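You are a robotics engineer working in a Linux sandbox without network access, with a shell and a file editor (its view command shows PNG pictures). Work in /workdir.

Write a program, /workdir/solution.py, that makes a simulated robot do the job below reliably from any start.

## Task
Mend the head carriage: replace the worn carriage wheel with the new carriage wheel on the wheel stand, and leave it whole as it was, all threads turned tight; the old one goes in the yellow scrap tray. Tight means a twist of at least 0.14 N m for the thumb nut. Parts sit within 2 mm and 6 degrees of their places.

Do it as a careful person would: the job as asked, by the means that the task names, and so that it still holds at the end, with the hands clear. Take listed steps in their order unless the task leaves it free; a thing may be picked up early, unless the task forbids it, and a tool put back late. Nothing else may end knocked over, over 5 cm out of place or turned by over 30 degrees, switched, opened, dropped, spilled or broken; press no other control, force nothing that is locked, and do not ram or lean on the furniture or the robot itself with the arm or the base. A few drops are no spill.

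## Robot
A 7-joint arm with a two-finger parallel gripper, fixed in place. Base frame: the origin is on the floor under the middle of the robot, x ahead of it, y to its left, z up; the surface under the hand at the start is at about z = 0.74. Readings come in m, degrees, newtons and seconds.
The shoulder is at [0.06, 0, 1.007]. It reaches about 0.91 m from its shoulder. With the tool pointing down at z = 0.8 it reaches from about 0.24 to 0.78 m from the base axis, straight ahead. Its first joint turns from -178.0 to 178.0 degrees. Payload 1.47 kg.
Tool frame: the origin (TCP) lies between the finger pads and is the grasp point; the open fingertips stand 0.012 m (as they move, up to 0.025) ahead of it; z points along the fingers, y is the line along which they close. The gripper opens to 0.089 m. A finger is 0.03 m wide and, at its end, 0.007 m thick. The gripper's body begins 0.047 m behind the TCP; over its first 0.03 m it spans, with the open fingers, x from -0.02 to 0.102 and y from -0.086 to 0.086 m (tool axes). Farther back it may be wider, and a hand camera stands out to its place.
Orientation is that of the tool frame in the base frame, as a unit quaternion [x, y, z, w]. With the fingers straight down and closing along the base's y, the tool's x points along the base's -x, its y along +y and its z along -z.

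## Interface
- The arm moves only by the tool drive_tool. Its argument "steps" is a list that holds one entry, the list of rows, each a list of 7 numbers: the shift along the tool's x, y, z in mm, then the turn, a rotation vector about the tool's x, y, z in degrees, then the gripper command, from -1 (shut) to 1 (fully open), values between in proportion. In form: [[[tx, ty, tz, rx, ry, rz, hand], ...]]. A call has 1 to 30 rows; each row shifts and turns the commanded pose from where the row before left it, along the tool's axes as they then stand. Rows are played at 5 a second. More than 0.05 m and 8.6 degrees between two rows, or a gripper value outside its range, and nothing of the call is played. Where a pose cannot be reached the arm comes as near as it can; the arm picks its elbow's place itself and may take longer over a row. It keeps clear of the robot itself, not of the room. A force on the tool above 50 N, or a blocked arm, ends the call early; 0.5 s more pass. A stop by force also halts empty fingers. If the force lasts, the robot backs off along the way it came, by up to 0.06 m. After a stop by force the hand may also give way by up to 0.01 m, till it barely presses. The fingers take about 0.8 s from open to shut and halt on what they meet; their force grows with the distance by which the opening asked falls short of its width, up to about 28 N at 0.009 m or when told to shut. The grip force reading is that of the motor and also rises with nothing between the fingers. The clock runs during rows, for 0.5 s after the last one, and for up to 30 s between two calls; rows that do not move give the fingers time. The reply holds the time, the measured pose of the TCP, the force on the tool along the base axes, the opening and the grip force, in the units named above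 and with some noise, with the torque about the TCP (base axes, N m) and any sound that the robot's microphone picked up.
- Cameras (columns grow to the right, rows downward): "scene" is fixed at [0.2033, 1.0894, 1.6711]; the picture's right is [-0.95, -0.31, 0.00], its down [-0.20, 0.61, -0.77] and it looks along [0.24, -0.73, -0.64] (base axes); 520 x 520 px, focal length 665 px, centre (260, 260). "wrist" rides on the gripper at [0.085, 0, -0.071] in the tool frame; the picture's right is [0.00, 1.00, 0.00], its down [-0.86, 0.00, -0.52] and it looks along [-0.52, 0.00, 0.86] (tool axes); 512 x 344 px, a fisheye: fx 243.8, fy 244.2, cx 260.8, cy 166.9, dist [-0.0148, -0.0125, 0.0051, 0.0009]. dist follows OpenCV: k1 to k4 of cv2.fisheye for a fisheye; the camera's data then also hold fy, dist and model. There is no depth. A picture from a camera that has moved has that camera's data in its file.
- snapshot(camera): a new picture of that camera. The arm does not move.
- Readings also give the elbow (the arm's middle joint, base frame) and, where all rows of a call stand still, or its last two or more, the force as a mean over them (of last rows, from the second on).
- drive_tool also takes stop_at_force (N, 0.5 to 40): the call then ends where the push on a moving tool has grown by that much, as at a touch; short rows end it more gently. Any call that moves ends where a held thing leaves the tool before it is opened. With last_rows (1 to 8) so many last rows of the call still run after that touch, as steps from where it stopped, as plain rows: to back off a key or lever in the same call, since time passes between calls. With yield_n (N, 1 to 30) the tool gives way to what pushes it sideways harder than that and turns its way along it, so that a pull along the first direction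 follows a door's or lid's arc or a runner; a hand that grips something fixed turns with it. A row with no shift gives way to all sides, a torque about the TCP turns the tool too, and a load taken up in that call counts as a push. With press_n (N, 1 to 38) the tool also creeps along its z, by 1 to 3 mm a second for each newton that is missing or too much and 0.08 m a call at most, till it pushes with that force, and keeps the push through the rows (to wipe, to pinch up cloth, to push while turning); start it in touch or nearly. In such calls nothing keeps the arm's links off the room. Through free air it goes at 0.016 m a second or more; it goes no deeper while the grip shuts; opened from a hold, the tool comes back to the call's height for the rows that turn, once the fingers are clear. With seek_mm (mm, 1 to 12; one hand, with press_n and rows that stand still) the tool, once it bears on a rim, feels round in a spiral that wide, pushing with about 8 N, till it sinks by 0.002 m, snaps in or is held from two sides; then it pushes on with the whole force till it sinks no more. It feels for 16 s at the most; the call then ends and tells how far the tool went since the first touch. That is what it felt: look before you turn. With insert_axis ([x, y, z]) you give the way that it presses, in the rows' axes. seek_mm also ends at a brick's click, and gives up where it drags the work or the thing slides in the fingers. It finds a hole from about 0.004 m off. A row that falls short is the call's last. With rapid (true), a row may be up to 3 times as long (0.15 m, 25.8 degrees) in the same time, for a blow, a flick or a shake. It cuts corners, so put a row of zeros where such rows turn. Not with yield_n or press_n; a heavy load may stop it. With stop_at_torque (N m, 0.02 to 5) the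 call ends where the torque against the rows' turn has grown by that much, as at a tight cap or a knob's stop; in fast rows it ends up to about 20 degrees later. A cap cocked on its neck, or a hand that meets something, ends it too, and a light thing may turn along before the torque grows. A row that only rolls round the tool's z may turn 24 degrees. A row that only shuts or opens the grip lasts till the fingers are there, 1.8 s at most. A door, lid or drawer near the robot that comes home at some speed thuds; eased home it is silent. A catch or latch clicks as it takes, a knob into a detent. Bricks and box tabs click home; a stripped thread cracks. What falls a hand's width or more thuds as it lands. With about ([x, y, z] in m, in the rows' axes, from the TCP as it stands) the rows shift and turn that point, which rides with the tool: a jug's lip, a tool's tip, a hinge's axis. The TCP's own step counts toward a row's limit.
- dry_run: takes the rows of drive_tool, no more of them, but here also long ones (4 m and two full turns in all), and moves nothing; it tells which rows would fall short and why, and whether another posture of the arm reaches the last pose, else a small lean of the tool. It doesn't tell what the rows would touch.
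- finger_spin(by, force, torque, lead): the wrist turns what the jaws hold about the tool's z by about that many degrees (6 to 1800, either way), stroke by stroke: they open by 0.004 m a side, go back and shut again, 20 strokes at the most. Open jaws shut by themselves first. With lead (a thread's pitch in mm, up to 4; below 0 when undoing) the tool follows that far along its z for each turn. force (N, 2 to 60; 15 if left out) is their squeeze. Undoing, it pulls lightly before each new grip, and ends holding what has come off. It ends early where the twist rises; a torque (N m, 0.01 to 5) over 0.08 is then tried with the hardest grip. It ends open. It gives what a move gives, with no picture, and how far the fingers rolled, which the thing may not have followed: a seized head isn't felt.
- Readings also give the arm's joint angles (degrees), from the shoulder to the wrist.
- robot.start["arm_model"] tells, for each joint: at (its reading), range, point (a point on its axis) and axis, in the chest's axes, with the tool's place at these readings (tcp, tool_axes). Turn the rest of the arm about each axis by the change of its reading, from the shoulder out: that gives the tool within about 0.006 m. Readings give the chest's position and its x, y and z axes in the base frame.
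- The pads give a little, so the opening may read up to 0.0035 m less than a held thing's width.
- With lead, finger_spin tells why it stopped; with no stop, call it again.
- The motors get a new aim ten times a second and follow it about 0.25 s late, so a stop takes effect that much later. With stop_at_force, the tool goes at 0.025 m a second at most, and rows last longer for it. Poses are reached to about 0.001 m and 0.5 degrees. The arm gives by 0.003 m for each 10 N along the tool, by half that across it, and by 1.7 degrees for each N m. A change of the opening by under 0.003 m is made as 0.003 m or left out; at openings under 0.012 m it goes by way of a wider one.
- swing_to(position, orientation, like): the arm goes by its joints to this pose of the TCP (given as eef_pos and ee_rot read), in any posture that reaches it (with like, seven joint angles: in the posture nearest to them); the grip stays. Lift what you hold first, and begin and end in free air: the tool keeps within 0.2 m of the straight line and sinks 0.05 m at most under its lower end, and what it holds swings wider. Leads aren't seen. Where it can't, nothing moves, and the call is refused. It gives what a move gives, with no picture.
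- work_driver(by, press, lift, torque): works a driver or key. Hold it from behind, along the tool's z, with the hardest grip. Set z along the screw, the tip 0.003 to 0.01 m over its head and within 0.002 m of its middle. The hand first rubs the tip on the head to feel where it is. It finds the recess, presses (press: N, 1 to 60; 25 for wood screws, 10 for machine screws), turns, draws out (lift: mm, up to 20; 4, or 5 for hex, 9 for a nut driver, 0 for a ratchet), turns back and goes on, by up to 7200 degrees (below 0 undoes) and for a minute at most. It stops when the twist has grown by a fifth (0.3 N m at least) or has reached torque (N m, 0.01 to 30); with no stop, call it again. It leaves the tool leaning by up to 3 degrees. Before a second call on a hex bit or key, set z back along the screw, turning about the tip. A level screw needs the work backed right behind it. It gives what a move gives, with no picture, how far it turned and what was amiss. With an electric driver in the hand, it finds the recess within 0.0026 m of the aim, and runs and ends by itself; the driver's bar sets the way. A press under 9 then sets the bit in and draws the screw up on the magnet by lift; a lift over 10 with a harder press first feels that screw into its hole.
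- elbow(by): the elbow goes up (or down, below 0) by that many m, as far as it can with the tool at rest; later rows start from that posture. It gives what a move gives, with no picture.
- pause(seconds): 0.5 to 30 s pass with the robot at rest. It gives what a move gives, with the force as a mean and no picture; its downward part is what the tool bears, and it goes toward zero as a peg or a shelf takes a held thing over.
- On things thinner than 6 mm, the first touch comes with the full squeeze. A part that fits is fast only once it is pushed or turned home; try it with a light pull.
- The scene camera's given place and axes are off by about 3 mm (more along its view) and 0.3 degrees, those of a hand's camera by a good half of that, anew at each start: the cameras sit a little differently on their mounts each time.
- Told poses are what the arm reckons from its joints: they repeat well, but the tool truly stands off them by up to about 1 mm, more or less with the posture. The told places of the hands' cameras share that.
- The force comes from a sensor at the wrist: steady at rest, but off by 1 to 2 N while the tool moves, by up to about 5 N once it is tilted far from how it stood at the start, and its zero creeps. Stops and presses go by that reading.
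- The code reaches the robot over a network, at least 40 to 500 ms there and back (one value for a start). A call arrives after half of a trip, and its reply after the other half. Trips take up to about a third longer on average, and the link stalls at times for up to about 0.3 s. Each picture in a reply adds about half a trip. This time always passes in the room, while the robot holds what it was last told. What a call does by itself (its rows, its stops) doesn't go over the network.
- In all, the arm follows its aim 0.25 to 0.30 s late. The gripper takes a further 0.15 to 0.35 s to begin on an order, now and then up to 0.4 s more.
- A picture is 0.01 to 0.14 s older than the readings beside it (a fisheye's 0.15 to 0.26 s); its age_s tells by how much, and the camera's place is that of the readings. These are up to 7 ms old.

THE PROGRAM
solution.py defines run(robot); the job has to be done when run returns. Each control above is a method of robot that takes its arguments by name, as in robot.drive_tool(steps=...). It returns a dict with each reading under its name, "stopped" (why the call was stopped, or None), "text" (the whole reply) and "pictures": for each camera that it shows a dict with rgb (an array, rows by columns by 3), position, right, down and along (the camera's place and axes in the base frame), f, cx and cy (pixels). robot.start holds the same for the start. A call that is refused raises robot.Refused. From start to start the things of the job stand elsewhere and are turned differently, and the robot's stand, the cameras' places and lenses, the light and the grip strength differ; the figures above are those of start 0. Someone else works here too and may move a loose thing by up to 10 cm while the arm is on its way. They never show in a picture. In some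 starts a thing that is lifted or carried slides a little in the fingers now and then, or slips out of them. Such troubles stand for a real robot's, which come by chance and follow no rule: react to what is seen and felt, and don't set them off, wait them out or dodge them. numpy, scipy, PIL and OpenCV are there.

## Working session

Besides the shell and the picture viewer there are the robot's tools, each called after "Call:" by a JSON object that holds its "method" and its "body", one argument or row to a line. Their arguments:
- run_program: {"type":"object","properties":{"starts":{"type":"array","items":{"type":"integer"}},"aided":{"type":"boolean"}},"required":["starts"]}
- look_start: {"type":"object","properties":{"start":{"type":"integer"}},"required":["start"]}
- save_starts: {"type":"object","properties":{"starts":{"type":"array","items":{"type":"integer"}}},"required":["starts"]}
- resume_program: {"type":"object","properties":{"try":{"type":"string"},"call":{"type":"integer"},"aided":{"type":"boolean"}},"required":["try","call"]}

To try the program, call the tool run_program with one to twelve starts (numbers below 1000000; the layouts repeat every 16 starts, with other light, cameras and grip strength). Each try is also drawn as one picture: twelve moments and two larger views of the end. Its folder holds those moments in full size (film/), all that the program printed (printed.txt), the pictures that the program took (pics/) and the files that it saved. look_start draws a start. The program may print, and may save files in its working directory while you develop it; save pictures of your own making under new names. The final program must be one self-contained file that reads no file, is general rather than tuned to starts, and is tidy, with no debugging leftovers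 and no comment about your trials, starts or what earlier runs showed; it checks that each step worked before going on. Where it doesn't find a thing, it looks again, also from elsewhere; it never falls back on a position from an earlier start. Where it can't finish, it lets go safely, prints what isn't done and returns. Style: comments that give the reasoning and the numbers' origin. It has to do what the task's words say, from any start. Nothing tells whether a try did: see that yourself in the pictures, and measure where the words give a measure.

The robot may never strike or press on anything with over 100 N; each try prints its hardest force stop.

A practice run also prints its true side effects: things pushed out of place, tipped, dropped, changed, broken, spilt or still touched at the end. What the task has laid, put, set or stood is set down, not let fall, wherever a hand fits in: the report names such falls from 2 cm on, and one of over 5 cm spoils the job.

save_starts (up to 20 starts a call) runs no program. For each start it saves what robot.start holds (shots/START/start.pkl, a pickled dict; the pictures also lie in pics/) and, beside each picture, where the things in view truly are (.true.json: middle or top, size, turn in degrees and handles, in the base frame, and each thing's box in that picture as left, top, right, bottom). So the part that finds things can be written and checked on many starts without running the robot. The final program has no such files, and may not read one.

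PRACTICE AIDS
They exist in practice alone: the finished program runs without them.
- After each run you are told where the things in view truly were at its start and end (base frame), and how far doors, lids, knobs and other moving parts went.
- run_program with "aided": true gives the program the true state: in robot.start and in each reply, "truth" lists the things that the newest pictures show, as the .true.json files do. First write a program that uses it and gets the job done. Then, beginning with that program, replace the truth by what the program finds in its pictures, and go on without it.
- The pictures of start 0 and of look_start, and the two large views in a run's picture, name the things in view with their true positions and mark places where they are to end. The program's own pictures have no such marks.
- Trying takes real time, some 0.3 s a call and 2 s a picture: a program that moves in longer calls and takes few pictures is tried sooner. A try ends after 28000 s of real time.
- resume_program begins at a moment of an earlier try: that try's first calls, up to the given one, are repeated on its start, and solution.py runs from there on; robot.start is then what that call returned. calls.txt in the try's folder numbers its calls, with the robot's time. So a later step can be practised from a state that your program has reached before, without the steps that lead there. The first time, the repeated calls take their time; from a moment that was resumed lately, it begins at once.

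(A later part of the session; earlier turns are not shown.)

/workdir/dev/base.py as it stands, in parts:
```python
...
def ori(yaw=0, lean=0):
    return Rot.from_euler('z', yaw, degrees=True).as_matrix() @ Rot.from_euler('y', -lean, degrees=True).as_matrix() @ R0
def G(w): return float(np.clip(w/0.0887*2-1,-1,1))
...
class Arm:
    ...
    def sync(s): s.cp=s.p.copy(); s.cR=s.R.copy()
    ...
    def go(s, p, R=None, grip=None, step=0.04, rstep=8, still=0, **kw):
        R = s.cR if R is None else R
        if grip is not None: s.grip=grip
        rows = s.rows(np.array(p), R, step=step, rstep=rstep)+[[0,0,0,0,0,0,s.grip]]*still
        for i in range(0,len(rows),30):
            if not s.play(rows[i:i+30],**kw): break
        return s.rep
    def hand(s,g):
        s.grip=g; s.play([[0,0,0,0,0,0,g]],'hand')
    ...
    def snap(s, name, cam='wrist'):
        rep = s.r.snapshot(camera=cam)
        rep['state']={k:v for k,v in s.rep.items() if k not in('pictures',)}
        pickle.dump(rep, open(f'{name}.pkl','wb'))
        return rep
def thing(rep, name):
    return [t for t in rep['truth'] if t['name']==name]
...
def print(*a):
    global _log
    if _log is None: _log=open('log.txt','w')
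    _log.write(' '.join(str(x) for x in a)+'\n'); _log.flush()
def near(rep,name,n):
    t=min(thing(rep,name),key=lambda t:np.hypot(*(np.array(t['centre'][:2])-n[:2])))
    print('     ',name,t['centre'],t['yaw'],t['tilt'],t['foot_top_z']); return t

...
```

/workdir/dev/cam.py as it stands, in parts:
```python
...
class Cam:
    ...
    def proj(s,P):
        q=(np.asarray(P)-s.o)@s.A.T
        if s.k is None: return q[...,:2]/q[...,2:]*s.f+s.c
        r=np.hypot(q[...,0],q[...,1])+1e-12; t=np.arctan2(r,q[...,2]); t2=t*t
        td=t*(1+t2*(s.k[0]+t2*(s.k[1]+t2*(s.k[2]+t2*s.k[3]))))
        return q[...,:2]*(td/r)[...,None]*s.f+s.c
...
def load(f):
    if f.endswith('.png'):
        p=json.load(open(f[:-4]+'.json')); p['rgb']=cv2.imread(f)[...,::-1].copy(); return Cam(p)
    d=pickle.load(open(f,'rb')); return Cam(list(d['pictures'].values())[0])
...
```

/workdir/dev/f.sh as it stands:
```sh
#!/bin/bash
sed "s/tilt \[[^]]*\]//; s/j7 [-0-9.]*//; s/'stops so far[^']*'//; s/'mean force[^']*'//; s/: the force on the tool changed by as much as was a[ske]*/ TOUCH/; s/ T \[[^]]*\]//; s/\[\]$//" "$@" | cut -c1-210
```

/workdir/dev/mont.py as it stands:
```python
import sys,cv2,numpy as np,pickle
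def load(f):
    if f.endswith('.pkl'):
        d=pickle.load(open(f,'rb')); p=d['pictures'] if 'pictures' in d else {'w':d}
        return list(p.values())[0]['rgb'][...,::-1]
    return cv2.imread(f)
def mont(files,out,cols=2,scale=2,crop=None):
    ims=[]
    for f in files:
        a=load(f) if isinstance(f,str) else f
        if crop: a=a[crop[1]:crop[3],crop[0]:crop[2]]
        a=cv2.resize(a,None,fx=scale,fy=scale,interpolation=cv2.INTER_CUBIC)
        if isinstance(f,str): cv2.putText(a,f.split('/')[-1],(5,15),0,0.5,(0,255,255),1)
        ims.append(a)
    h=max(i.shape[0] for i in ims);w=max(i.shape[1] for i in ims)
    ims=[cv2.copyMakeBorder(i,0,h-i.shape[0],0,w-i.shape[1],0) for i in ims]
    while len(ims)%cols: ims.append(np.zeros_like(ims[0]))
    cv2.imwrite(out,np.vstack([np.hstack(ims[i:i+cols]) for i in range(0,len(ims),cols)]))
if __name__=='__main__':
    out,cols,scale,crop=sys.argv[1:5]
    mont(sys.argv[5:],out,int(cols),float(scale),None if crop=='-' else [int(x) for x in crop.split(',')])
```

Call:
{"method": "resume_program", "body": {
  "try": "runs/012_start1",
  "call": 202,
  "aided": true
}}

```text
start 1: the program ran to its end; ended at 581 s after 17 calls; force stops 0; side effects: carriage plate is still touched; picture: runs/014_start1/film.png
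truly, at the start (base frame, m): carriage wheel middle [0.616, 0.06, 0.759], turned -90.0 degrees; carriage wheel middle [0.466, -0.012, 0.757], turned -91.0 degrees; front plate middle [0.586, 0.088, 0.778], turned -90.0 degrees; thumb nut middle [0.616, 0.116, 0.78], turned -90.0 degrees; thumb nut middle [0.616, 0.06, 0.78], turned -90.0 degrees; thumb nut middle [0.555, 0.088, 0.78], turned -90.0 degrees; worn carriage wheel middle [0.555, 0.088, 0.759], turned -90.0 degrees; yellow scrap tray top [0.595, 0.318, 0.744], turned -90.0 degrees; scrap tray middle [0.595, 0.318, 0.752], turned -90.0 degrees; wheel stand middle [0.466, -0.012, 0.748], turned -91.0 degrees
truly, at the end (base frame, m): carriage wheel middle [0.616, 0.116, 0.759], turned -90.0 degrees; carriage wheel middle [0.616, 0.06, 0.759], turned -90.0 degrees; carriage wheel middle [0.555, 0.088, 0.759], turned -91.0 degrees; front plate middle [0.586, 0.088, 0.778], turned -90.0 degrees; thumb nut middle [0.501, 0.148, 0.747], turned 0.0 degrees; thumb nut middle [0.371, 0.148, 0.747], turned 105.0 degrees; thumb nut middle [0.437, 0.148, 0.747], turned 37.0 degrees; worn carriage wheel middle [0.594, 0.319, 0.749], turned -90.0 degrees; yellow scrap tray top [0.595, 0.318, 0.744], turned -90.0 degrees; wheel stand middle [0.466, -0.012, 0.748], turned -91.0 degrees; scrap tray middle [0.595, 0.318, 0.752], turned -90.0 degrees; carriage leaflet middle [0.871, 0.129, 0.873], turned -77.0 degrees; blue stepper driver middle [0.61, -0.195, 0.755], turned -90.0 degrees; gold stepper driver middle [0.558, -0.195, 0.755], turned -90.0 degrees; antistatic mat middle [0.61, -0.22, 0.742], turned -90.0 degrees; gold stepper driver middle [0.61, -0.245, 0.755], turned -90.0 degrees
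```

```bash
cd /workdir; dev/f.sh runs/013_start3/log.txt runs/014_start1/log.txt; grep -h -i "felt\|sank\|seek" runs/013_start3/log.txt runs/014_start1/log.txt | grep -v "^seek t" | cut -c1-400
```

```text
seek t 570.6 [0.6537 0.1383 0.7792] err [ -0.6   0.1 -24.7] yaw 180.0  F [-0.3, -0.7, 1.7] w 0.0232 28.5  ['the tool went since the first touch: [-0.0007, -0.0001, -0.0176]', 'stopped in row 5: it sank and bear
d in row 5: it sank and bears again, or is held from two sides; the commanded pose is now the measured one
      carriage wheel [0.655, 0.138, 0.759] -104.0 0 [0.754, 0.764]
go t 574.8 [0.6545 0.1385 0.8075] err [0.8 0.2 0.6] yaw 180.0  F [-0.2, -0.7, 0.1] w 0.0232 28.2  
go t 575.8 [0.6552 0.1382 0.8068] err [-0.  -0.1 -0.1] yaw 180.0  F [-0.6, -0.4, 0.1] w 0.0232 28.0  
go t 577.8 [0.6549 0.1384 0.8046] err [-0.4  0.2  3.7] yaw 180.0  F [-0.9, -0.2, 0.6] w 0.0232 28.1  ['stopped in row 6 TOUCH']
      carriage wheel [0.656, 0.138, 0.785] -104.0 0 [0.779, 0.79]
seek t 582.0 [0.6541 0.1382 0.7791] err [ -0.8  -0.2 -25.5] yaw -180.0  F [-0.3, -0.8, 1.8] w 0.0232 27.6  ['the tool went since the first touch: [-0.0013, -0.0002, -0.0257]', 'stopped in row 5: it sank and bea
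d in row 5: it sank and bears again, or is held from two sides; the commanded pose is now the measured one
      carriage wheel [0.655, 0.138, 0.759] -104.0 0 [0.754, 0.764]
go t 586.2 [0.6541 0.1384 0.8073] err [-0.   0.2  0.4] yaw -180.0  F [-0.3, -0.5, 0.6] w 0.0232 27.5  
go t 587.2 [0.6538 0.136  0.8066] err [-0.3 -0.2 -0.3] yaw -180.0  F [-0.3, -0.4, 0.4] w 0.0232 28.2  
go t 589.3 [0.6543 0.1375 0.8045] err [0.1 1.3 3.6] yaw -180.0  F [-0.8, 0.3, 1.0] w 0.0232 28.1  ['stopped in row 6 TOUCH']
      carriage wheel [0.656, 0.137, 0.784] -104.0 0 [0.779, 0.79]
seek t 600.5 [0.6536 0.1378 0.7789] err [ -0.7   0.3 -25.6] yaw -179.9  F [-0.2, 0.7, 1.0] w 0.0232 27.5  ['the tool went since the first touch: [-0.0006, -0.0001, -0.0001]', 'stopped in row 5: it sank and bear
d in row 5: it sank and bears again, or is held from two sides; the commanded pose is now the measured one
      carriage wheel [0.655, 0.138, 0.759] -104.0 1 [0.754, 0.764]
go t 604.6 [0.6537 0.1377 0.8068] err [ 0.1 -0.1 -0.1] yaw -179.9  F [-0.5, -0.6, 0.5] w 0.0232 28.1  
go t 605.7 [0.6519 0.1401 0.8064] err [ 0.3  0.3 -0.5] yaw -179.8  F [-0.4, -0.5, 0.3] w 0.0232 28.2  
go t 607.5 [0.6525 0.1401 0.8055] err [0.9 0.4 4.6] yaw -179.9  F [-1.0, -0.3, 0.8] w 0.0232 28.0  ['stopped in row 5 TOUCH']
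      carriage wheel [0.654, 0.14, 0.786] -104.0 1 [0.78, 0.791]
seek t 614.0 [0.6533 0.1382 0.7791] err [  0.8  -1.9 -26.4] yaw -180.0  F [-0.9, -0.6, 0.9] w 0.0232 28.3  ['the tool went since the first touch: [0.0005, -0.0021, -0.0264]', 'stopped in row 5: it sank and bear
d in row 5: it sank and bears again, or is held from two sides; the commanded pose is now the measured one
      carriage wheel [0.655, 0.138, 0.759] -104.0 2 [0.754, 0.765]
seek t 554.1 [0.5921 0.0877 0.8049] err [ -0.9   0.3 -15. ] yaw 179.9  F [0.2, -0.5, 0.9] w 0.0181 27.6  ['the tool went since the first touch: [-0.001, 0.0001, -0.015]', 'stopped in row 5: it sank and bears ag
d in row 5: it sank and bears again, or is held from two sides; the commanded pose is now the measured one
      front plate [0.586, 0.088, 0.778] -90.0 0 [0.764, 0.791]
go t 557.0 [0.5928 0.0874 0.8226] err [ 0.7 -0.3 -0.3] yaw 179.9  F [0.1, 0.1, -0.3] w 0.0181 27.8  
go t 557.9 [0.5944 0.0881 0.8222] err [ 0.8  0.4 -0.7] yaw 179.9  F [0.0, 0.2, -0.2] w 0.0181 27.7  
go t 559.5 [0.5939 0.0879 0.8206] err [0.3 0.2 3.7] yaw 179.9  F [-0.5, -0.1, 0.3] w 0.0181 27.8  ['stopped in row 5 TOUCH']
      front plate [0.588, 0.088, 0.794] -90.0 0 [0.78, 0.807]
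seek t 562.9 [0.592  0.0877 0.8046] err [ -1.9  -0.2 -16. ] yaw 179.9  F [-0.3, 0.0, 1.0] w 0.0181 28.1  ['the tool went since the first touch: [-0.0019, -0.0002, -0.0159]', 'stopped in row 5: it sank and bears
d in row 5: it sank and bears again, or is held from two sides; the commanded pose is now the measured one
      front plate [0.586, 0.088, 0.778] -90.0 0 [0.764, 0.791]
go t 565.8 [0.5929 0.0881 0.8231] err [0.9 0.4 0.2] yaw 179.9  F [0.0, -0.4, -0.6] w 0.0181 28.4  
go t 566.7 [0.5924 0.0857 0.8227] err [ 0.4 -0.  -0.2] yaw 179.9  F [-0.1, -0.1, -0.1] w 0.0181 27.4  
go t 568.9 [0.5921 0.0866 0.8196] err [0.1 0.9 2.7] yaw 179.9  F [-0.5, 0.6, 0.2] w 0.0181 27.9  ['stopped in row 7 TOUCH']
      front plate [0.586, 0.087, 0.793] -90.0 0 [0.779, 0.806]
seek t 572.1 [0.5916 0.0872 0.8046] err [ -0.5   0.6 -15. ] yaw 179.7  F [-0.4, 0.1, 0.8] w 0.0181 28.0  ['the tool went since the first touch: [-0.0006, 0.0005, -0.0147]', 'stopped in row 5: it sank and bears 
d in row 5: it sank and bears again, or is held from two sides; the commanded pose is now the measured one
      front plate [0.586, 0.088, 0.778] -90.0 0 [0.764, 0.791]
go t 575.0 [0.5922 0.0873 0.8228] err [ 0.6  0.1 -0.1] yaw 179.8  F [0.1, -0.1, -0.4] w 0.0181 27.4  
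go t 575.9 [0.5897 0.0897 0.8235] err [0.1 0.5 0.6] yaw 179.8  F [0.3, 0.0, -0.3] w 0.0181 28.3  
go t 577.6 [0.5897 0.0895 0.8208] err [0.1 0.3 3.9] yaw 179.8  F [-0.3, -0.5, 0.8] w 0.0181 27.8  ['stopped in row 6 TOUCH']
      front plate [0.584, 0.09, 0.794] -90.0 0 [0.78, 0.808]
seek t 580.9 [0.5917 0.0879 0.8044] err [  2.   -1.6 -16.4] yaw -179.8  F [-0.1, -0.2, 1.6] w 0.0181 28.1  ['the tool went since the first touch: [0.0009, -0.0018, -0.0162]', 'stopped in row 5: it sank and bear

stopped in row 5: it sank and bears again, or is held from two sides; the commanded pose is now the measured one
      front plate [0.586, 0.088, 0.778] -90.0 0 [0.764, 0.791]
d in row 5: it sank and bears again, or is held from two sides; the commanded pose is now the measured one
d in row 5: it sank and bears again, or is held from two sides; the commanded pose is now the measured one
d in row 5: it sank and bears again, or is held from two sides; the commanded pose is now the measured one
d in row 5: it sank and bears again, or is held from two sides; the commanded pose is now the measured one
d in row 5: it sank and bears again, or is held from two sides; the commanded pose is now the measured one
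d in row 5: it sank and bears again, or is held from two sides; the commanded pose is now the measured one
d in row 5: it sank and bears again, or is held from two sides; the commanded pose is now the measured one
stopped in row 5: it sank and bears again, or is held from two sides; the commanded pose is now the measured one
```

```bash
cd /workdir; cat > dev/crops.py <<'E'
import sys; sys.path.insert(0,'dev')
from cam import *; from mont import mont
def crop(f,name,h=36,pick=None):
    d=pickle.load(open(f,'rb')); c=load(f)
    ts=[t for t in d['truth'] if t['name']==name]
    if not ts: return np.zeros((2*h,2*h,3),np.uint8)
    p=np.array(d['state']['eef_pos'])
    t=min(ts,key=lambda t:np.linalg.norm(np.array(t['centre'])-p))
    u,v=np.round(c.proj(t['centre'])).astype(int)
    im=cv2.copyMakeBorder(c.rgb,h,h,h,h,0)
    return im[v:v+2*h,u:u+2*h,::-1].copy()
if __name__=='__main__':
    ims=[]
    W='worn carriage wheel';C='carriage wheel'
    for s in (7,): ims+= [crop(f'runs/012_start7/{n}.pkl',W) for n in ('lost0','lost1','lost2','lost3','bare0','bare1','bare2','w0_up')]
    for s in (0,2,5,14): ims+=[crop(f'runs/012_start{s}/{n}.pkl',W) for n in ('bare0','w0_look','w0_up','w0_over')]+[crop(f'runs/012_start{s}/{n}.pkl',C) for n in ('w1_look','w1_above','w1_up','w1_on')]
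    mont(ims,'tmp/w.png',8,2.6)
E
python3 dev/crops.py;  python3 dev/mont.py tmp/h.png 4 1.8 160,110,365,290 runs/012_start{2,5}/{p0_above,p0_grip,p1_up,p1_done,m1_above,m1_up,m1_at,m1_done}.pkl
```

```text
(no output)
```

View /workdir/tmp/w.png

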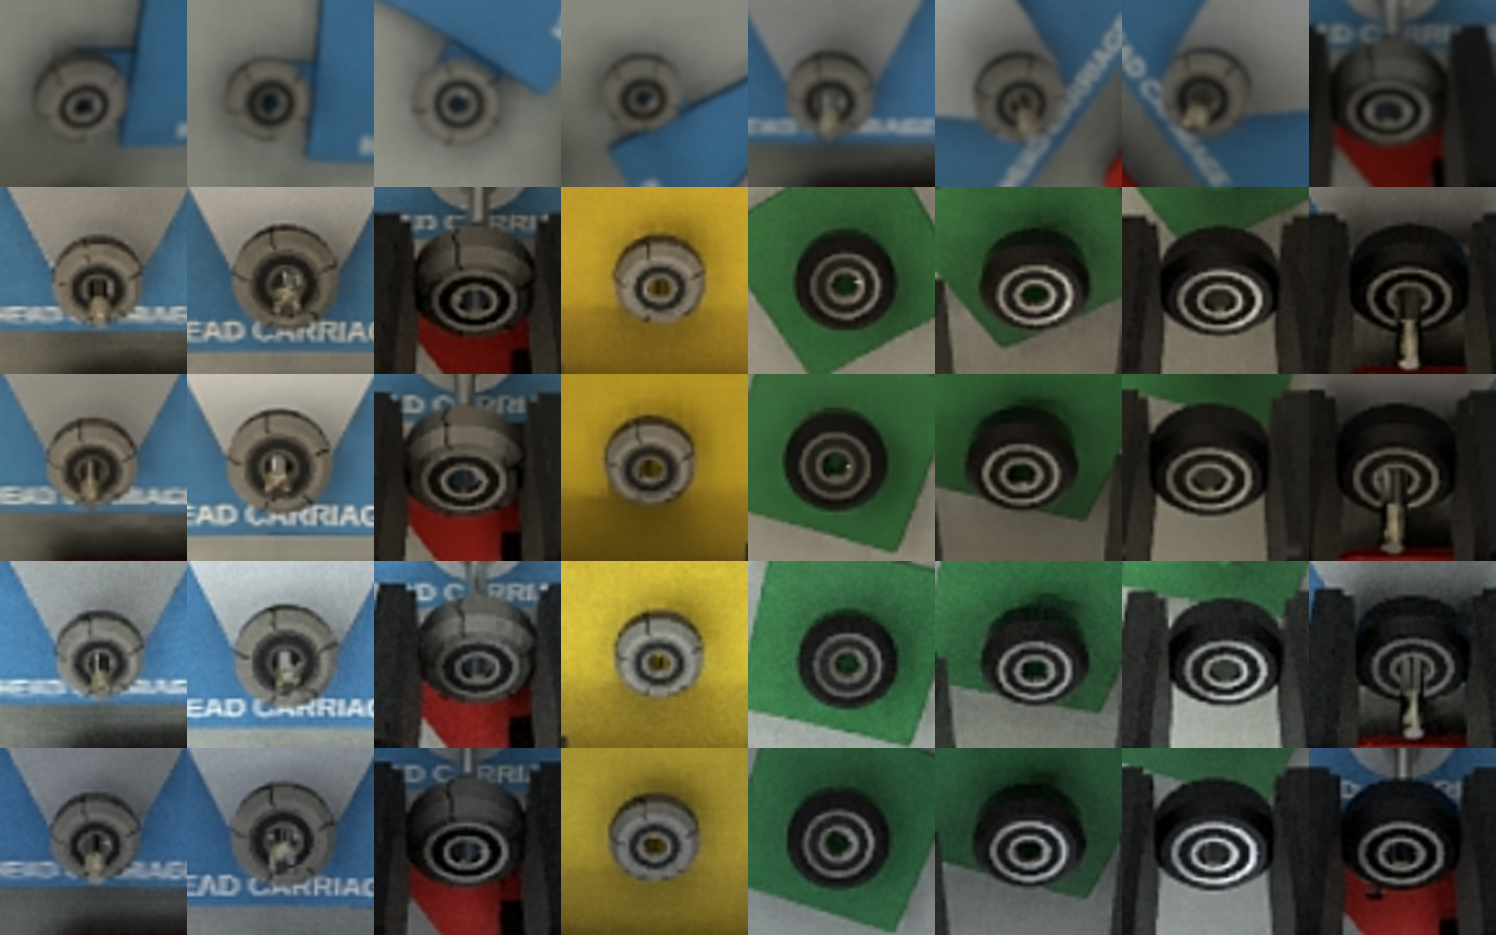

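View /workdir/tmp/h.png

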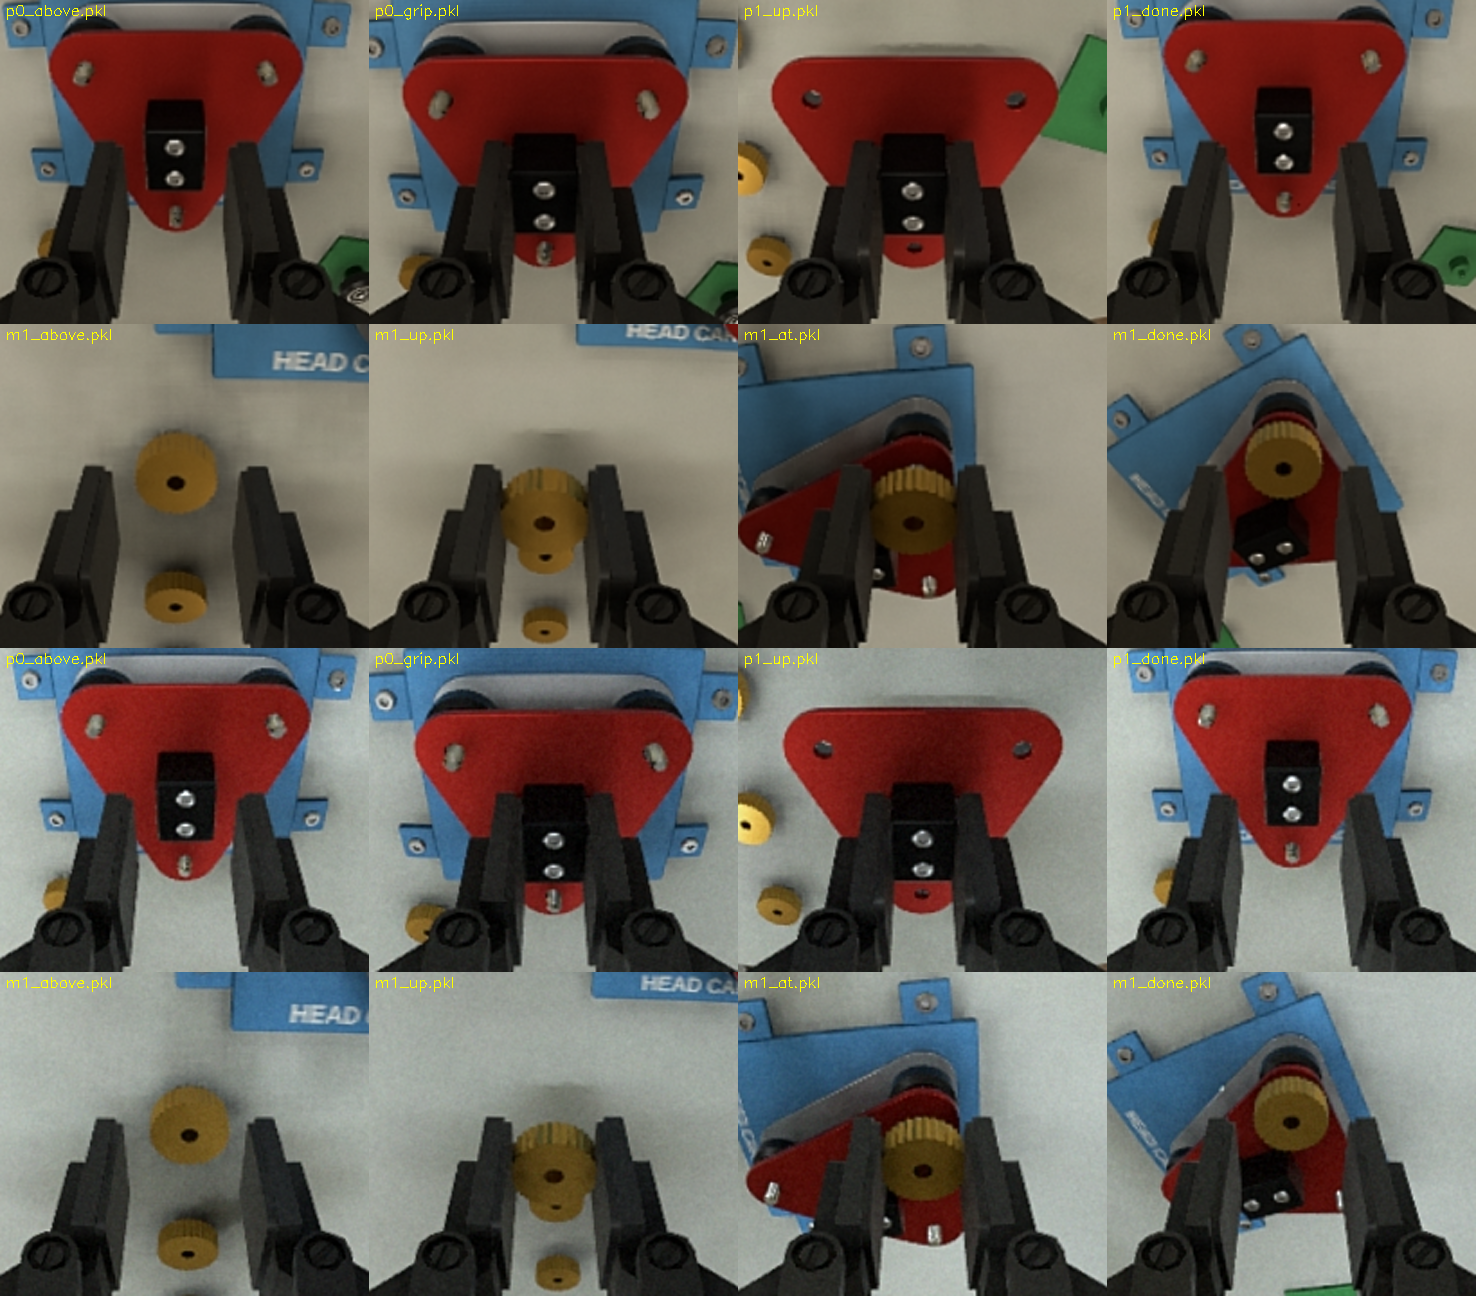

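```bash
cd /workdir; python3 - <<'E'
import sys; sys.path.insert(0,'dev')
from cam import *
import glob,os
np.set_printoptions(precision=2,suppress=True,linewidth=170)
def hsv(px): return cv2.cvtColor(np.float32(px)[None],cv2.COLOR_RGB2HSV)[0]
for s in (0,1,2,3,5,6,7,9,10,13,14):
    o=load(f'runs/012_start{s}/o0.pkl'); white=np.median(o.rgb[40:200,100:400].reshape(-1,3),0)
    acc={'nut':[], 'tray':[], 'red':[], 'green':[], 'table':[],'worn':[],'new':[]}; meds=[]
    for f in glob.glob(f'runs/012_start{s}/*.pkl'):
        b=os.path.basename(f)
        if not any(k in b for k in('look','over','bare','o0','o1')): continue
        d=pickle.load(open(f,'rb')); c=load(f); im=c.rgb/white; meds.append(np.median(im[20:190,60:450]))
        def add(k,P):
            uv=c.proj(P); ok=(uv[:,0]>40)&(uv[:,0]<470)&(uv[:,1]>0)&(uv[:,1]<185)
            uv=uv[ok].astype(int); acc[k]+=list(im[uv[:,1],uv[:,0]])
        a=np.linspace(0,6.28,12)[:,None]; ring=np.hstack([np.cos(a),np.sin(a),0*a])
        for t in d['truth']:
            if t['name']=='thumb nut': add('nut',np.array(t['centre'])+[0,0,.007]+ring*.008)
            if t['name']=='yellow scrap tray': add('tray',np.array(t['top'])+ring*.03)
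            if t['name']=='wheel stand': add('green',np.array(t['centre'])-[0,0,.004]+ring*.021)
            if t['name']=='front plate' and t['centre'][2]<0.76: add('red',np.array(t['centre'])+[0.033,0,-.004]+ring*.003)
            if t['name']=='worn carriage wheel' and 'bare' in b: add('worn',np.array(t['centre'])+[0,0,.005]+ring*.010)
            if t['name']=='carriage wheel' and ('bare' in b): add('new',np.array(t['centre'])+[0,0,.005]+ring*.010)
    print(s,white,'med',np.percentile(meds,[0,50,100]))
    for k in ('nut','tray','red','green','worn','new'):
        if len(acc[k]):
            h=hsv(np.array(acc[k])); h[:,0]=(h[:,0]+60)%360-60
            if s in(0,5,7,14) or k in('nut','tray'): print('   ',k,np.percentile(h[:,0],[5,50,95]),np.percentile(h[:,1],[5,50,95]),np.percentile(h[:,2],[5,50,95]))
E
for s in 2 5 7 9; do grep -n "hand t" runs/012_start$s/log.txt | head -0; done; python3 - <<'E'
import pickle
for s in (0,2,5,9,14):
    d=pickle.load(open(f'/workdir/runs/012_start{s}/bare2.pkl','rb')); t=d['state']['time']
    print(s,t,[l for l in open(f'/workdir/runs/012_start{s}/calls.txt') if l[0].isdigit() and abs(float(l.split()[1])-t)<0.8])
E
```

```text
0 [147. 140. 123.] med [0.97 1.03 1.15]
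    nut [ 37.51  39.16 217.52] [0.09 0.73 0.76] [0.64 0.83 1.72]
    tray [47.39 48.17 48.94] [0.73 0.77 0.8 ] [1.01 1.26 1.4 ]
    red [2.49 3.66 5.02] [0.83 0.87 0.91] [0.59 0.76 1.05]
    green [132.3  133.83 136.1 ] [0.47 0.53 0.54] [0.62 0.73 0.83]
    worn [ 14.73  33.22 229.23] [0.02 0.07 0.15] [0.58 0.7  0.86]
    new [-16.92  39.48 269.82] [0.02 0.08 0.43] [0.15 0.25 0.72]
1 [143. 134. 114.] med [0.85 0.95 1.01]
    nut [ 36.01  38.81 134.99] [0.05 0.68 0.79] [0.62 0.85 1.82]
    tray [46.49 48.12 49.36] [0.72 0.77 0.79] [1.   1.18 1.28]
2 [171. 164. 146.] med [0.85 0.93 1.  ]
    nut [ 38.03  38.99 221.67] [0.13 0.72 0.77] [0.54 0.68 1.7 ]
    tray [47.73 48.44 48.95] [0.73 0.77 0.8 ] [0.77 1.09 1.21]
3 [170. 169. 158.] med [0.85 0.93 1.06]
    nut [ 37.69  38.84 190.47] [0.03 0.69 0.75] [0.71 0.87 1.5 ]
    tray [47.92 48.6  49.27] [0.68 0.75 0.78] [0.83 1.06 1.21]
5 [190. 198. 190.] med [0.82 0.87 0.99]
    nut [-54.13  38.65  54.36] [0.04 0.7  0.75] [0.51 0.65 1.34]
    tray [47.15 48.15 49.04] [0.71 0.74 0.78] [0.89 1.09 1.19]
    red [1.53 2.66 4.98] [0.73 0.83 0.89] [0.46 0.67 1.17]
    green [ 69.04 134.92 138.01] [0.1  0.51 0.55] [0.4  0.59 0.65]
    worn [ -3.7   39.78 218.37] [0.03 0.06 0.28] [0.45 0.6  0.85]
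    new [ -4.13 210.46 266.77] [0.02 0.1  0.47] [0.13 0.21 0.9 ]
6 [182. 172. 156.] med [0.83 0.89 1.03]
    nut [ 37.    38.78 219.07] [0.14 0.69 0.77] [0.48 0.71 1.63]
    tray [46.85 48.24 49.04] [0.73 0.76 0.79] [0.76 1.06 1.18]
7 [160. 161. 150.] med [0.74 0.8  0.99]
    nut [36.24 38.4  60.68] [0.03 0.7  0.76] [0.54 0.68 1.59]
    tray [48.04 48.6  49.16] [0.73 0.77 0.8 ] [0.72 0.98 1.2 ]
    red [2.92 3.71 4.61] [0.86 0.88 0.91] [0.52 0.56 0.62]
    green [ 47.03 135.01 136.99] [0.1  0.52 0.55] [0.42 0.53 0.66]
    worn [ 24.76  42.95 217.09] [0.04 0.07 0.43] [0.41 0.5  0.71]
    new [ 11.66 211.94 248.37] [0.01 0.1  0.59] [0.13 0.48 0.83]
9 [172. 186. 178.] med [0.87 0.96 1.06]
    nut [ 37.7   38.85 258.08] [0.04 0.71 0.74] [0.55 0.73 1.43]
    tray [48.08 48.62 49.03] [0.71 0.75 0.78] [0.75 1.08 1.16]
10 [171. 175. 154.] med [0.86 0.92 0.99]
    nut [37.44 38.73 54.71] [0.03 0.69 0.74] [0.65 0.85 1.49]
    tray [47.1  48.21 48.62] [0.73 0.76 0.78] [0.81 1.07 1.18]
13 [177. 173. 163.] med [0.85 0.92 1.07]
    nut [36.   38.08 85.27] [0.05 0.68 0.73] [0.71 0.86 1.47]
    tray [46.64 47.91 48.98] [0.71 0.75 0.77] [0.74 1.03 1.15]
14 [137. 142. 141.] med [0.87 0.96 0.99]
    nut [37.   38.54 53.04] [0.26 0.7  0.74] [0.7  0.87 1.86]
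    tray [46.56 48.02 48.94] [0.7  0.75 0.78] [0.85 1.15 1.23]
    red [0.68 2.35 3.55] [0.82 0.85 0.88] [0.63 0.69 0.86]
    green [134.5  136.84 138.68] [0.38 0.52 0.55] [0.36 0.62 0.67]
    worn [  5.57  41.71 226.2 ] [0.03 0.06 0.44] [0.54 0.69 0.89]
    new [156.6  216.83 274.19] [0.03 0.11 0.5 ] [0.13 0.24 0.76]
0 501.4 ['135 501.4 s drive_tool\n', '136 501.8 s snapshot\n']
2 480.7 ['139 480.7 s drive_tool\n', '140 481.0 s snapshot\n']
5 535.3 ['143 535.3 s drive_tool\n', '144 535.8 s snapshot\n']
9 496.2 ['139 496.2 s drive_tool\n', '140 496.5 s snapshot\n']
14 480.3 ['139 480.3 s drive_tool\n', '140 480.5 s snapshot\n']
```

```bash
cd /workdir; cat > dev/e12.py <<'E'
N='thumb nut'; W='worn carriage wheel'; C='carriage wheel'; P='front plate'
def views(a,p,tag,yaws=(180,120,240)):
    a.go([*a.cp[:2],0.84],ori(180),grip=1)
    for i,yaw in enumerate(yaws):
        R=ori(yaw); a.go([*(p[:2]-0.03*R[:2,0]),0.835],R,still=1); r=a.snap(f'{tag}_{i}')
    a.go([*a.cp[:2],0.84],ori(180))
    return r
def grab(a,c,R,w=0.036,ahead=0.016):
    c=np.array(c); a.go([*a.cp[:2],0.84],grip=G(w)); a.go([*(c-R[:,2]*0.06)[:2],0.84],R); a.go(c-R[:,2]*0.045,R); a.go(c-R[:,2]*ahead,step=0.003,stop_at_force=5); a.hand(-1); a.sync()
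def put(a,xy,R,name,ahead=0.016):
    a.go([*a.cp[:2],0.815],step=0.01); c=np.array([*xy,0.785])
    a.go(c-R[:,2]*ahead,R,step=0.02); near(a.rep,name,c); print(a.rep['joint angles'],a.rep['elbow'])
    a.go(a.cp-[0,0,0.05],step=0.002,stop_at_force=3); near(a.rep,name,c)
    a.hand(G(0.04)); near(a.rep,name,c); a.go(a.cp-R[:,2]*0.02+[0,0,0.03],step=0.01)
def run(robot):
    a = Arm(robot)
    r=a.snap('x'); s=np.array(thing(r,W)[0]['centre']); c=s+[0.0305,0,0]
    spot=c[:2]+[-0.13,0.17]
    r=views(a,c+[-0.15,0.06,0],'up',(180,))
    n=near(r,N,c[:2]+[-0.15,0.06])['centre']
    grab(a,n,ori(180,20)); put(a,spot,ori(180,-60),N)
    n=near(views(a,spot,'side1'),N,spot)['centre']
    # collar points away from the robot now: go on to upside down
    grab(a,n,ori(180,0)); put(a,spot,ori(180,-62),N)
    n=near(views(a,spot,'flip1'),N,spot)['centre']
    grab(a,n,ori(180,20),ahead=0.021); put(a,spot,ori(180,-60),N)
    n=near(views(a,spot,'side2'),N,spot)['centre']
    grab(a,n,ori(180,0)); put(a,spot,ori(180,-52),N)
    n=near(views(a,spot,'back'),N,spot)['centre']
    grab(a,n,ori(180,0),ahead=0.021); a.go([*a.cp[:2],0.82]); a.go([c[0]-0.01,c[1]-0.04,0.815],ori(150,-35)); a.hand(1)
    near(views(a,c+[-0.01,-0.04,0],'oncar',(180,110,60)),N,c)
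    grab(a,s,ori(180,0),w=0.032,ahead=0.021); a.go([*a.cp[:2],0.815],step=0.003); put(a,spot,ori(180,0),W,0.021)
    n=near(views(a,spot,'wflat'),W,spot)['centre']
    grab(a,n,ori(180,22),ahead=0.019); put(a,spot,ori(180,-62),W)
    n=near(views(a,spot,'wside',(180,120,240,60,300)),W,spot)['centre']
    r=views(a,c+[-0.115,-0.02,0],'pflat'); b=np.array(thing(r,P)[0]['centre'])+[0.007,0,0.005]
    grab(a,b,ori(180),w=0.03,ahead=0.021); a.go([*a.cp[:2],0.828]); a.go([c[0]+0.018,c[1]+0.012,0.828],ori(195)); a.hand(1)
    near(views(a,c,'paskew'),P,c)
    for i,dy in enumerate((-0.08,0.08)):
        a.go([c[0]-0.13,c[1]+dy,0.98],ori(180,-25),still=1); a.snap(f'sv{i}')
E
cat dev/base.py dev/e12.py > solution.py
```

```text
(no output)
```

Call:
{"method": "resume_program", "body": {
  "try": "runs/012_start5",
  "call": 143,
  "aided": true
}}

```text
start 5: the program ran to its end; ended at 869 s after 162 calls; force stops 0; side effects: none; picture: runs/015_start5/film.png
truly, at the start (base frame, m): carriage wheel middle [0.716, 0.116, 0.759], turned -90.0 degrees; carriage wheel middle [0.658, -0.082, 0.757], turned -105.0 degrees; front plate middle [0.686, 0.088, 0.778], turned -90.0 degrees; thumb nut middle [0.716, 0.116, 0.78], turned -90.0 degrees; thumb nut middle [0.716, 0.06, 0.78], turned -90.0 degrees; thumb nut middle [0.655, 0.088, 0.78], turned -90.0 degrees; worn carriage wheel middle [0.655, 0.088, 0.759], turned -90.0 degrees; yellow scrap tray top [0.695, 0.318, 0.744], turned -90.0 degrees
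truly, at the end (base frame, m): carriage wheel middle [0.716, 0.116, 0.759], turned -90.0 degrees; carriage wheel middle [0.716, 0.06, 0.759], turned -92.0 degrees; carriage wheel middle [0.658, -0.082, 0.757], turned -105.0 degrees; front plate middle [0.696, 0.088, 0.774], turned -69.0 degrees; thumb nut middle [0.599, 0.15, 0.747], turned 165.0 degrees; thumb nut middle [0.472, 0.148, 0.747], turned 105.0 degrees; thumb nut middle [0.688, 0.04, 0.754], turned 20.0 degrees; worn carriage wheel middle [0.581, 0.256, 0.745], turned -96.0 degrees; yellow scrap tray top [0.695, 0.318, 0.744], turned -90.0 degrees; scrap tray middle [0.695, 0.318, 0.752], turned -90.0 degrees; wheel stand middle [0.658, -0.082, 0.748], turned -105.0 degrees; carriage leaflet middle [0.95, 0.126, 0.873], turned -85.0 degrees; gold stepper driver middle [0.658, -0.195, 0.755], turned -90.0 degrees
```

```bash
cd /workdir; d=$(ls -d runs/* | tail -1); echo $d; dev/f.sh $d/log.txt | grep -v "^go.*  $" | cut -c1-170
```

```text
runs/015_start5
      thumb nut [0.537, 0.149, 0.747] 34.0 0 [0.74, 0.754]
go t 550.3 [0.5451 0.1492 0.7677] err [2.6 0.2 5.7] yaw -180.0  F [-0.3, 0.2, 1.1] w 0.0361 0.2  ['stopped in row 10 TOUCH']
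hand t 552.0 [0.5452 0.1495 0.7682] err [0.1 0.3 0.5] yaw 179.9  F [0.1, 0.1, 1.7] w 0.0243 27.9  
      thumb nut [0.561, 0.259, 0.78] 77.0 80 [0.762, 0.798]
[107.5, 81.2, -75.0, 139.9, -24.3, -32.5, 107.1] [0.0211, 0.2929, 1.038]
go t 561.6 [0.5413 0.258  0.7656] err [-0.4 -0.  22.6] yaw -179.9  F [-0.6, -0.1, 1.5] w 0.0243 28.0  ['stopped in row 17 TOUCH']
      thumb nut [0.561, 0.258, 0.753] 77.0 80 [0.735, 0.771]
hand t 563.1 [0.5413 0.2579 0.7656] err [ 0.  -0.1  0. ] yaw -179.9  F [-0.5, -0.3, 0.7] w 0.0403 0.1  
      thumb nut [0.559, 0.261, 0.752] 89.0 90 [0.735, 0.77]
      thumb nut [0.559, 0.261, 0.752] 89.0 90 [0.735, 0.77]
hand t 589.7 [0.5586 0.2609 0.7678] err [-0.4 -0.1 -0.2] yaw -180.0  F [-0.4, -0.3, 0.5] w 0.0243 27.5  
      thumb nut [0.556, 0.257, 0.785] 124.0 152 [0.77, 0.799]
[106.2, 76.7, -68.5, 141.4, -6.7, -31.5, 89.9] [0.0259, 0.292, 1.056]
go t 599.3 [0.5424 0.2575 0.7654] err [ 1.  -0.5 22.8] yaw -179.8  F [-1.2, -0.3, 1.7] w 0.0243 28.1  ['stopped in row 16 TOUCH']
      thumb nut [0.557, 0.258, 0.758] 125.0 152 [0.744, 0.772]
hand t 601.9 [0.5423 0.2576 0.7654] err [-0.1  0.1  0. ] yaw -179.9  F [-0.6, -0.7, 0.8] w 0.0399 0.0  
      thumb nut [0.549, 0.254, 0.747] 136.0 180 [0.74, 0.754]
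      thumb nut [0.549, 0.254, 0.747] 136.0 180 [0.74, 0.754]
hand t 629.1 [0.5558 0.2548 0.7682] err [-0.4  0.8  1.4] yaw 179.9  F [0.1, -0.1, 1.6] w 0.0236 28.1  
      thumb nut [0.561, 0.257, 0.78] 100.0 101 [0.762, 0.799]
[102.9, 68.5, -63.9, 141.4, 1.4, -29.9, 75.8] [0.0432, 0.285, 1.0929]
go t 639.1 [0.5422 0.2571 0.7658] err [ 0.5 -0.9 22.8] yaw 179.9  F [-0.7, -0.6, 1.5] w 0.0236 27.5  ['stopped in row 16 TOUCH']
      thumb nut [0.562, 0.257, 0.755] 100.0 100 [0.737, 0.773]
hand t 640.7 [0.5421 0.2572 0.7658] err [-0.1  0.1  0. ] yaw 179.9  F [-0.6, -0.6, 0.8] w 0.0399 0.1  
      thumb nut [0.56, 0.258, 0.752] 90.0 90 [0.735, 0.77]
      thumb nut [0.56, 0.258, 0.752] 90.0 90 [0.735, 0.77]
hand t 668.2 [0.5592 0.259  0.7687] err [-0.8  1.   0.7] yaw 179.9  F [0.0, -0.3, 0.3] w 0.0236 27.9  
      thumb nut [0.557, 0.258, 0.785] 51.0 38 [0.768, 0.801]
[95.6, 53.3, -59.1, 140.5, 2.1, -25.1, 60.6] [0.0799, 0.2539, 1.1611]
go t 677.5 [0.5438 0.2564 0.7676] err [ 0.8 -1.6 22.7] yaw -180.0  F [-0.5, -0.4, 1.3] w 0.0236 28.3  ['stopped in row 16 TOUCH']
      thumb nut [0.558, 0.257, 0.757] 51.0 38 [0.741, 0.773]
hand t 679.3 [0.5436 0.2572 0.7674] err [-0.2  0.8 -0.2] yaw -180.0  F [-0.5, -0.5, 0.7] w 0.0395 0.1  
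      thumb nut [0.551, 0.258, 0.747] 44.0 0 [0.74, 0.754]
      thumb nut [0.551, 0.258, 0.747] 44.0 0 [0.74, 0.754]
hand t 707.1 [0.5501 0.2586 0.7685] err [-0.9  0.6  0.5] yaw -180.0  F [-0.1, -0.3, 0.6] w 0.0236 28.4  
hand t 713.2 [0.6754 0.0488 0.8151] err [-0.1  0.8  0.1] yaw 150.1  F [-0.6, -0.3, 0.5] w 0.0889 0.3  
      thumb nut [0.688, 0.04, 0.754] 20.0 35 [0.739, 0.77]
hand t 737.4 [0.6549 0.0876 0.7799] err [-0.1 -0.4 -0.1] yaw 179.9  F [-0.1, -2.3, 0.4] w 0.0239 27.7  
      worn carriage wheel [0.556, 0.259, 0.785] -90.0 0 [0.78, 0.79]
[38.7, 29.1, -12.4, 106.3, 8.6, 45.6, 21.6] [0.2129, 0.1081, 1.238]
go t 750.6 [0.5558 0.2591 0.766 ] err [ 0.3  1.1 10. ] yaw -179.9  F [-0.2, -0.1, 0.5] w 0.0239 28.2  ['stopped in row 24 TOUCH']
      worn carriage wheel [0.556, 0.26, 0.745] -90.0 1 [0.74, 0.75]
hand t 752.2 [0.5548 0.2585 0.766 ] err [-1.  -0.6  0. ] yaw -179.9  F [-0.1, -0.3, 0.3] w 0.0399 0.0  
      worn carriage wheel [0.555, 0.259, 0.745] -90.0 0 [0.74, 0.75]
      worn carriage wheel [0.555, 0.259, 0.745] -90.0 0 [0.74, 0.75]
go t 776.7 [0.5637 0.2579 0.7677] err [ 1.6 -1.1  5.1] yaw -179.9  F [-0.3, -0.1, 1.1] w 0.0361 0.1  ['stopped in row 9 TOUCH']
hand t 778.5 [0.5636 0.259  0.7685] err [-0.1  1.1  0.8] yaw -179.9  F [-0.2, 1.0, 1.9] w 0.0239 28.0  
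      worn carriage wheel [0.564, 0.259, 0.781] -90.0 84 [0.769, 0.794]
[103.1, 69.5, -61.6, 141.2, 9.1, -30.9, 71.4] [0.0412, 0.286, 1.086]
go t 787.6 [0.5422 0.2575 0.7653] err [ 0.7 -0.5 22.7] yaw 179.9  F [-0.8, -0.4, 1.5] w 0.0239 28.3  ['stopped in row 16 TOUCH']
      worn carriage wheel [0.565, 0.258, 0.754] -90.0 84 [0.742, 0.767]
hand t 789.2 [0.5422 0.2575 0.7653] err [0. 0. 0.] yaw 179.9  F [-0.6, -0.4, 0.4] w 0.0399 0.1  
      worn carriage wheel [0.581, 0.256, 0.745] -96.0 0 [0.74, 0.75]
go t 814.9 [0.5701 0.2531 0.8355] err [-0.4 21.1  0.5] yaw -9.8  F [-0.3, -0.5, 0.0] w 0.0889 0.1  ['out of reach, approached as far as the arm can: row 10 (row 10: joint
go t 817.5 [0.5689 0.2538 0.835 ] err [-1.2  0.7 -5. ] yaw -10.3  F [-0.1, -0.6, 0.0] w 0.0889 0.1  ['out of reach, approached as far as the arm can: row 1 (row 1: joint 
      worn carriage wheel [0.581, 0.256, 0.745] -96.0 0 [0.74, 0.75]
go t 819.8 [0.5689 0.2538 0.8351] err [ 28.4 185.8   0.1] yaw -10.3  F [-0.1, -0.8, 0.0] w 0.0889 0.1  ['out of reach, approached as far as the arm can: row 1 (row 1: joi
hand t 842.8 [0.5792 0.0681 0.7794] err [1.2 0.1 0.4] yaw -179.8  F [-0.2, -0.4, 0.2] w 0.0179 27.7  
hand t 848.3 [0.7032 0.0999 0.8275] err [-0.3 -0.1 -0.5] yaw -165.1  F [-0.2, -0.6, -0.2] w 0.0889 0.1  
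      front plate [0.696, 0.088, 0.774] -69.0 25 [0.74, 0.809]
```

```bash
cd /workdir; python3 dev/mont.py tmp/l.png 4 1.2 100,0,420,230 runs/015_start5/{side1_0,side1_1,flip1_0,flip1_1,oncar_0,oncar_1,oncar_2,wflat_0,paskew_0,paskew_1,paskew_2,sv0}.pkl
```

```text
(no output)
```

View /workdir/tmp/l.png

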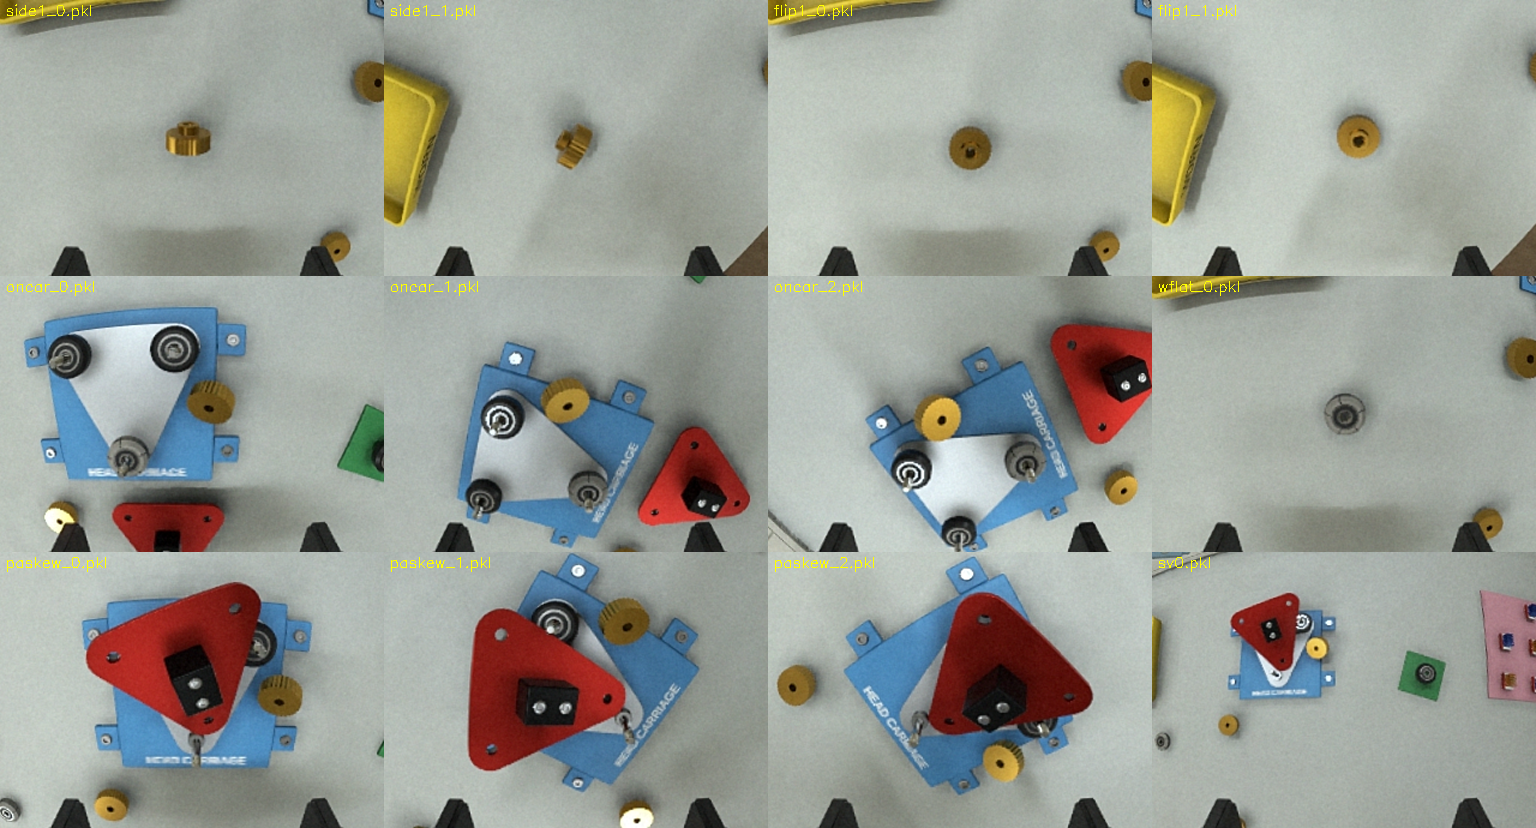

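Call:
{"method": "resume_program", "body": {
  "try": "runs/012_start2",
  "call": 139,
  "aided": true
}}

```text
start 2: the program ran to its end; ended at 768 s after 162 calls; force stops 1, the hardest at 50 N; side effects: none; picture: runs/016_start2/film.png
truly, at the start (base frame, m): carriage wheel middle [0.766, 0.016, 0.759], turned -90.0 degrees; carriage wheel middle [0.619, -0.117, 0.757], turned -107.0 degrees; front plate middle [0.736, -0.012, 0.778], turned -90.0 degrees; thumb nut middle [0.766, 0.016, 0.78], turned -90.0 degrees; thumb nut middle [0.766, -0.04, 0.78], turned -90.0 degrees; thumb nut middle [0.705, -0.012, 0.78], turned -90.0 degrees; worn carriage wheel middle [0.705, -0.012, 0.759], turned -90.0 degrees; yellow scrap tray top [0.745, 0.218, 0.744], turned -90.0 degrees; wheel stand middle [0.619, -0.117, 0.748], turned -107.0 degrees
truly, at the end (base frame, m): carriage wheel middle [0.766, 0.016, 0.759], turned -90.0 degrees; carriage wheel middle [0.766, -0.04, 0.759], turned -90.0 degrees; carriage wheel middle [0.619, -0.117, 0.757], turned -107.0 degrees; front plate middle [0.752, -0.013, 0.769], turned -66.0 degrees; thumb nut middle [0.65, 0.048, 0.747], turned -15.0 degrees; thumb nut middle [0.523, 0.05, 0.747], turned 102.0 degrees; thumb nut middle [0.807, -0.126, 0.747], turned 5.0 degrees; worn carriage wheel middle [0.601, 0.144, 0.745], turned -88.0 degrees; yellow scrap tray top [0.745, 0.218, 0.744], turned -90.0 degrees; wheel stand middle [0.619, -0.117, 0.748], turned -107.0 degrees; scrap tray middle [0.745, 0.218, 0.752], turned -90.0 degrees; carriage leaflet middle [1.015, 0.026, 0.873], turned -81.0 degrees; gold stepper driver middle [0.708, -0.295, 0.755], turned -90.0 degrees
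```

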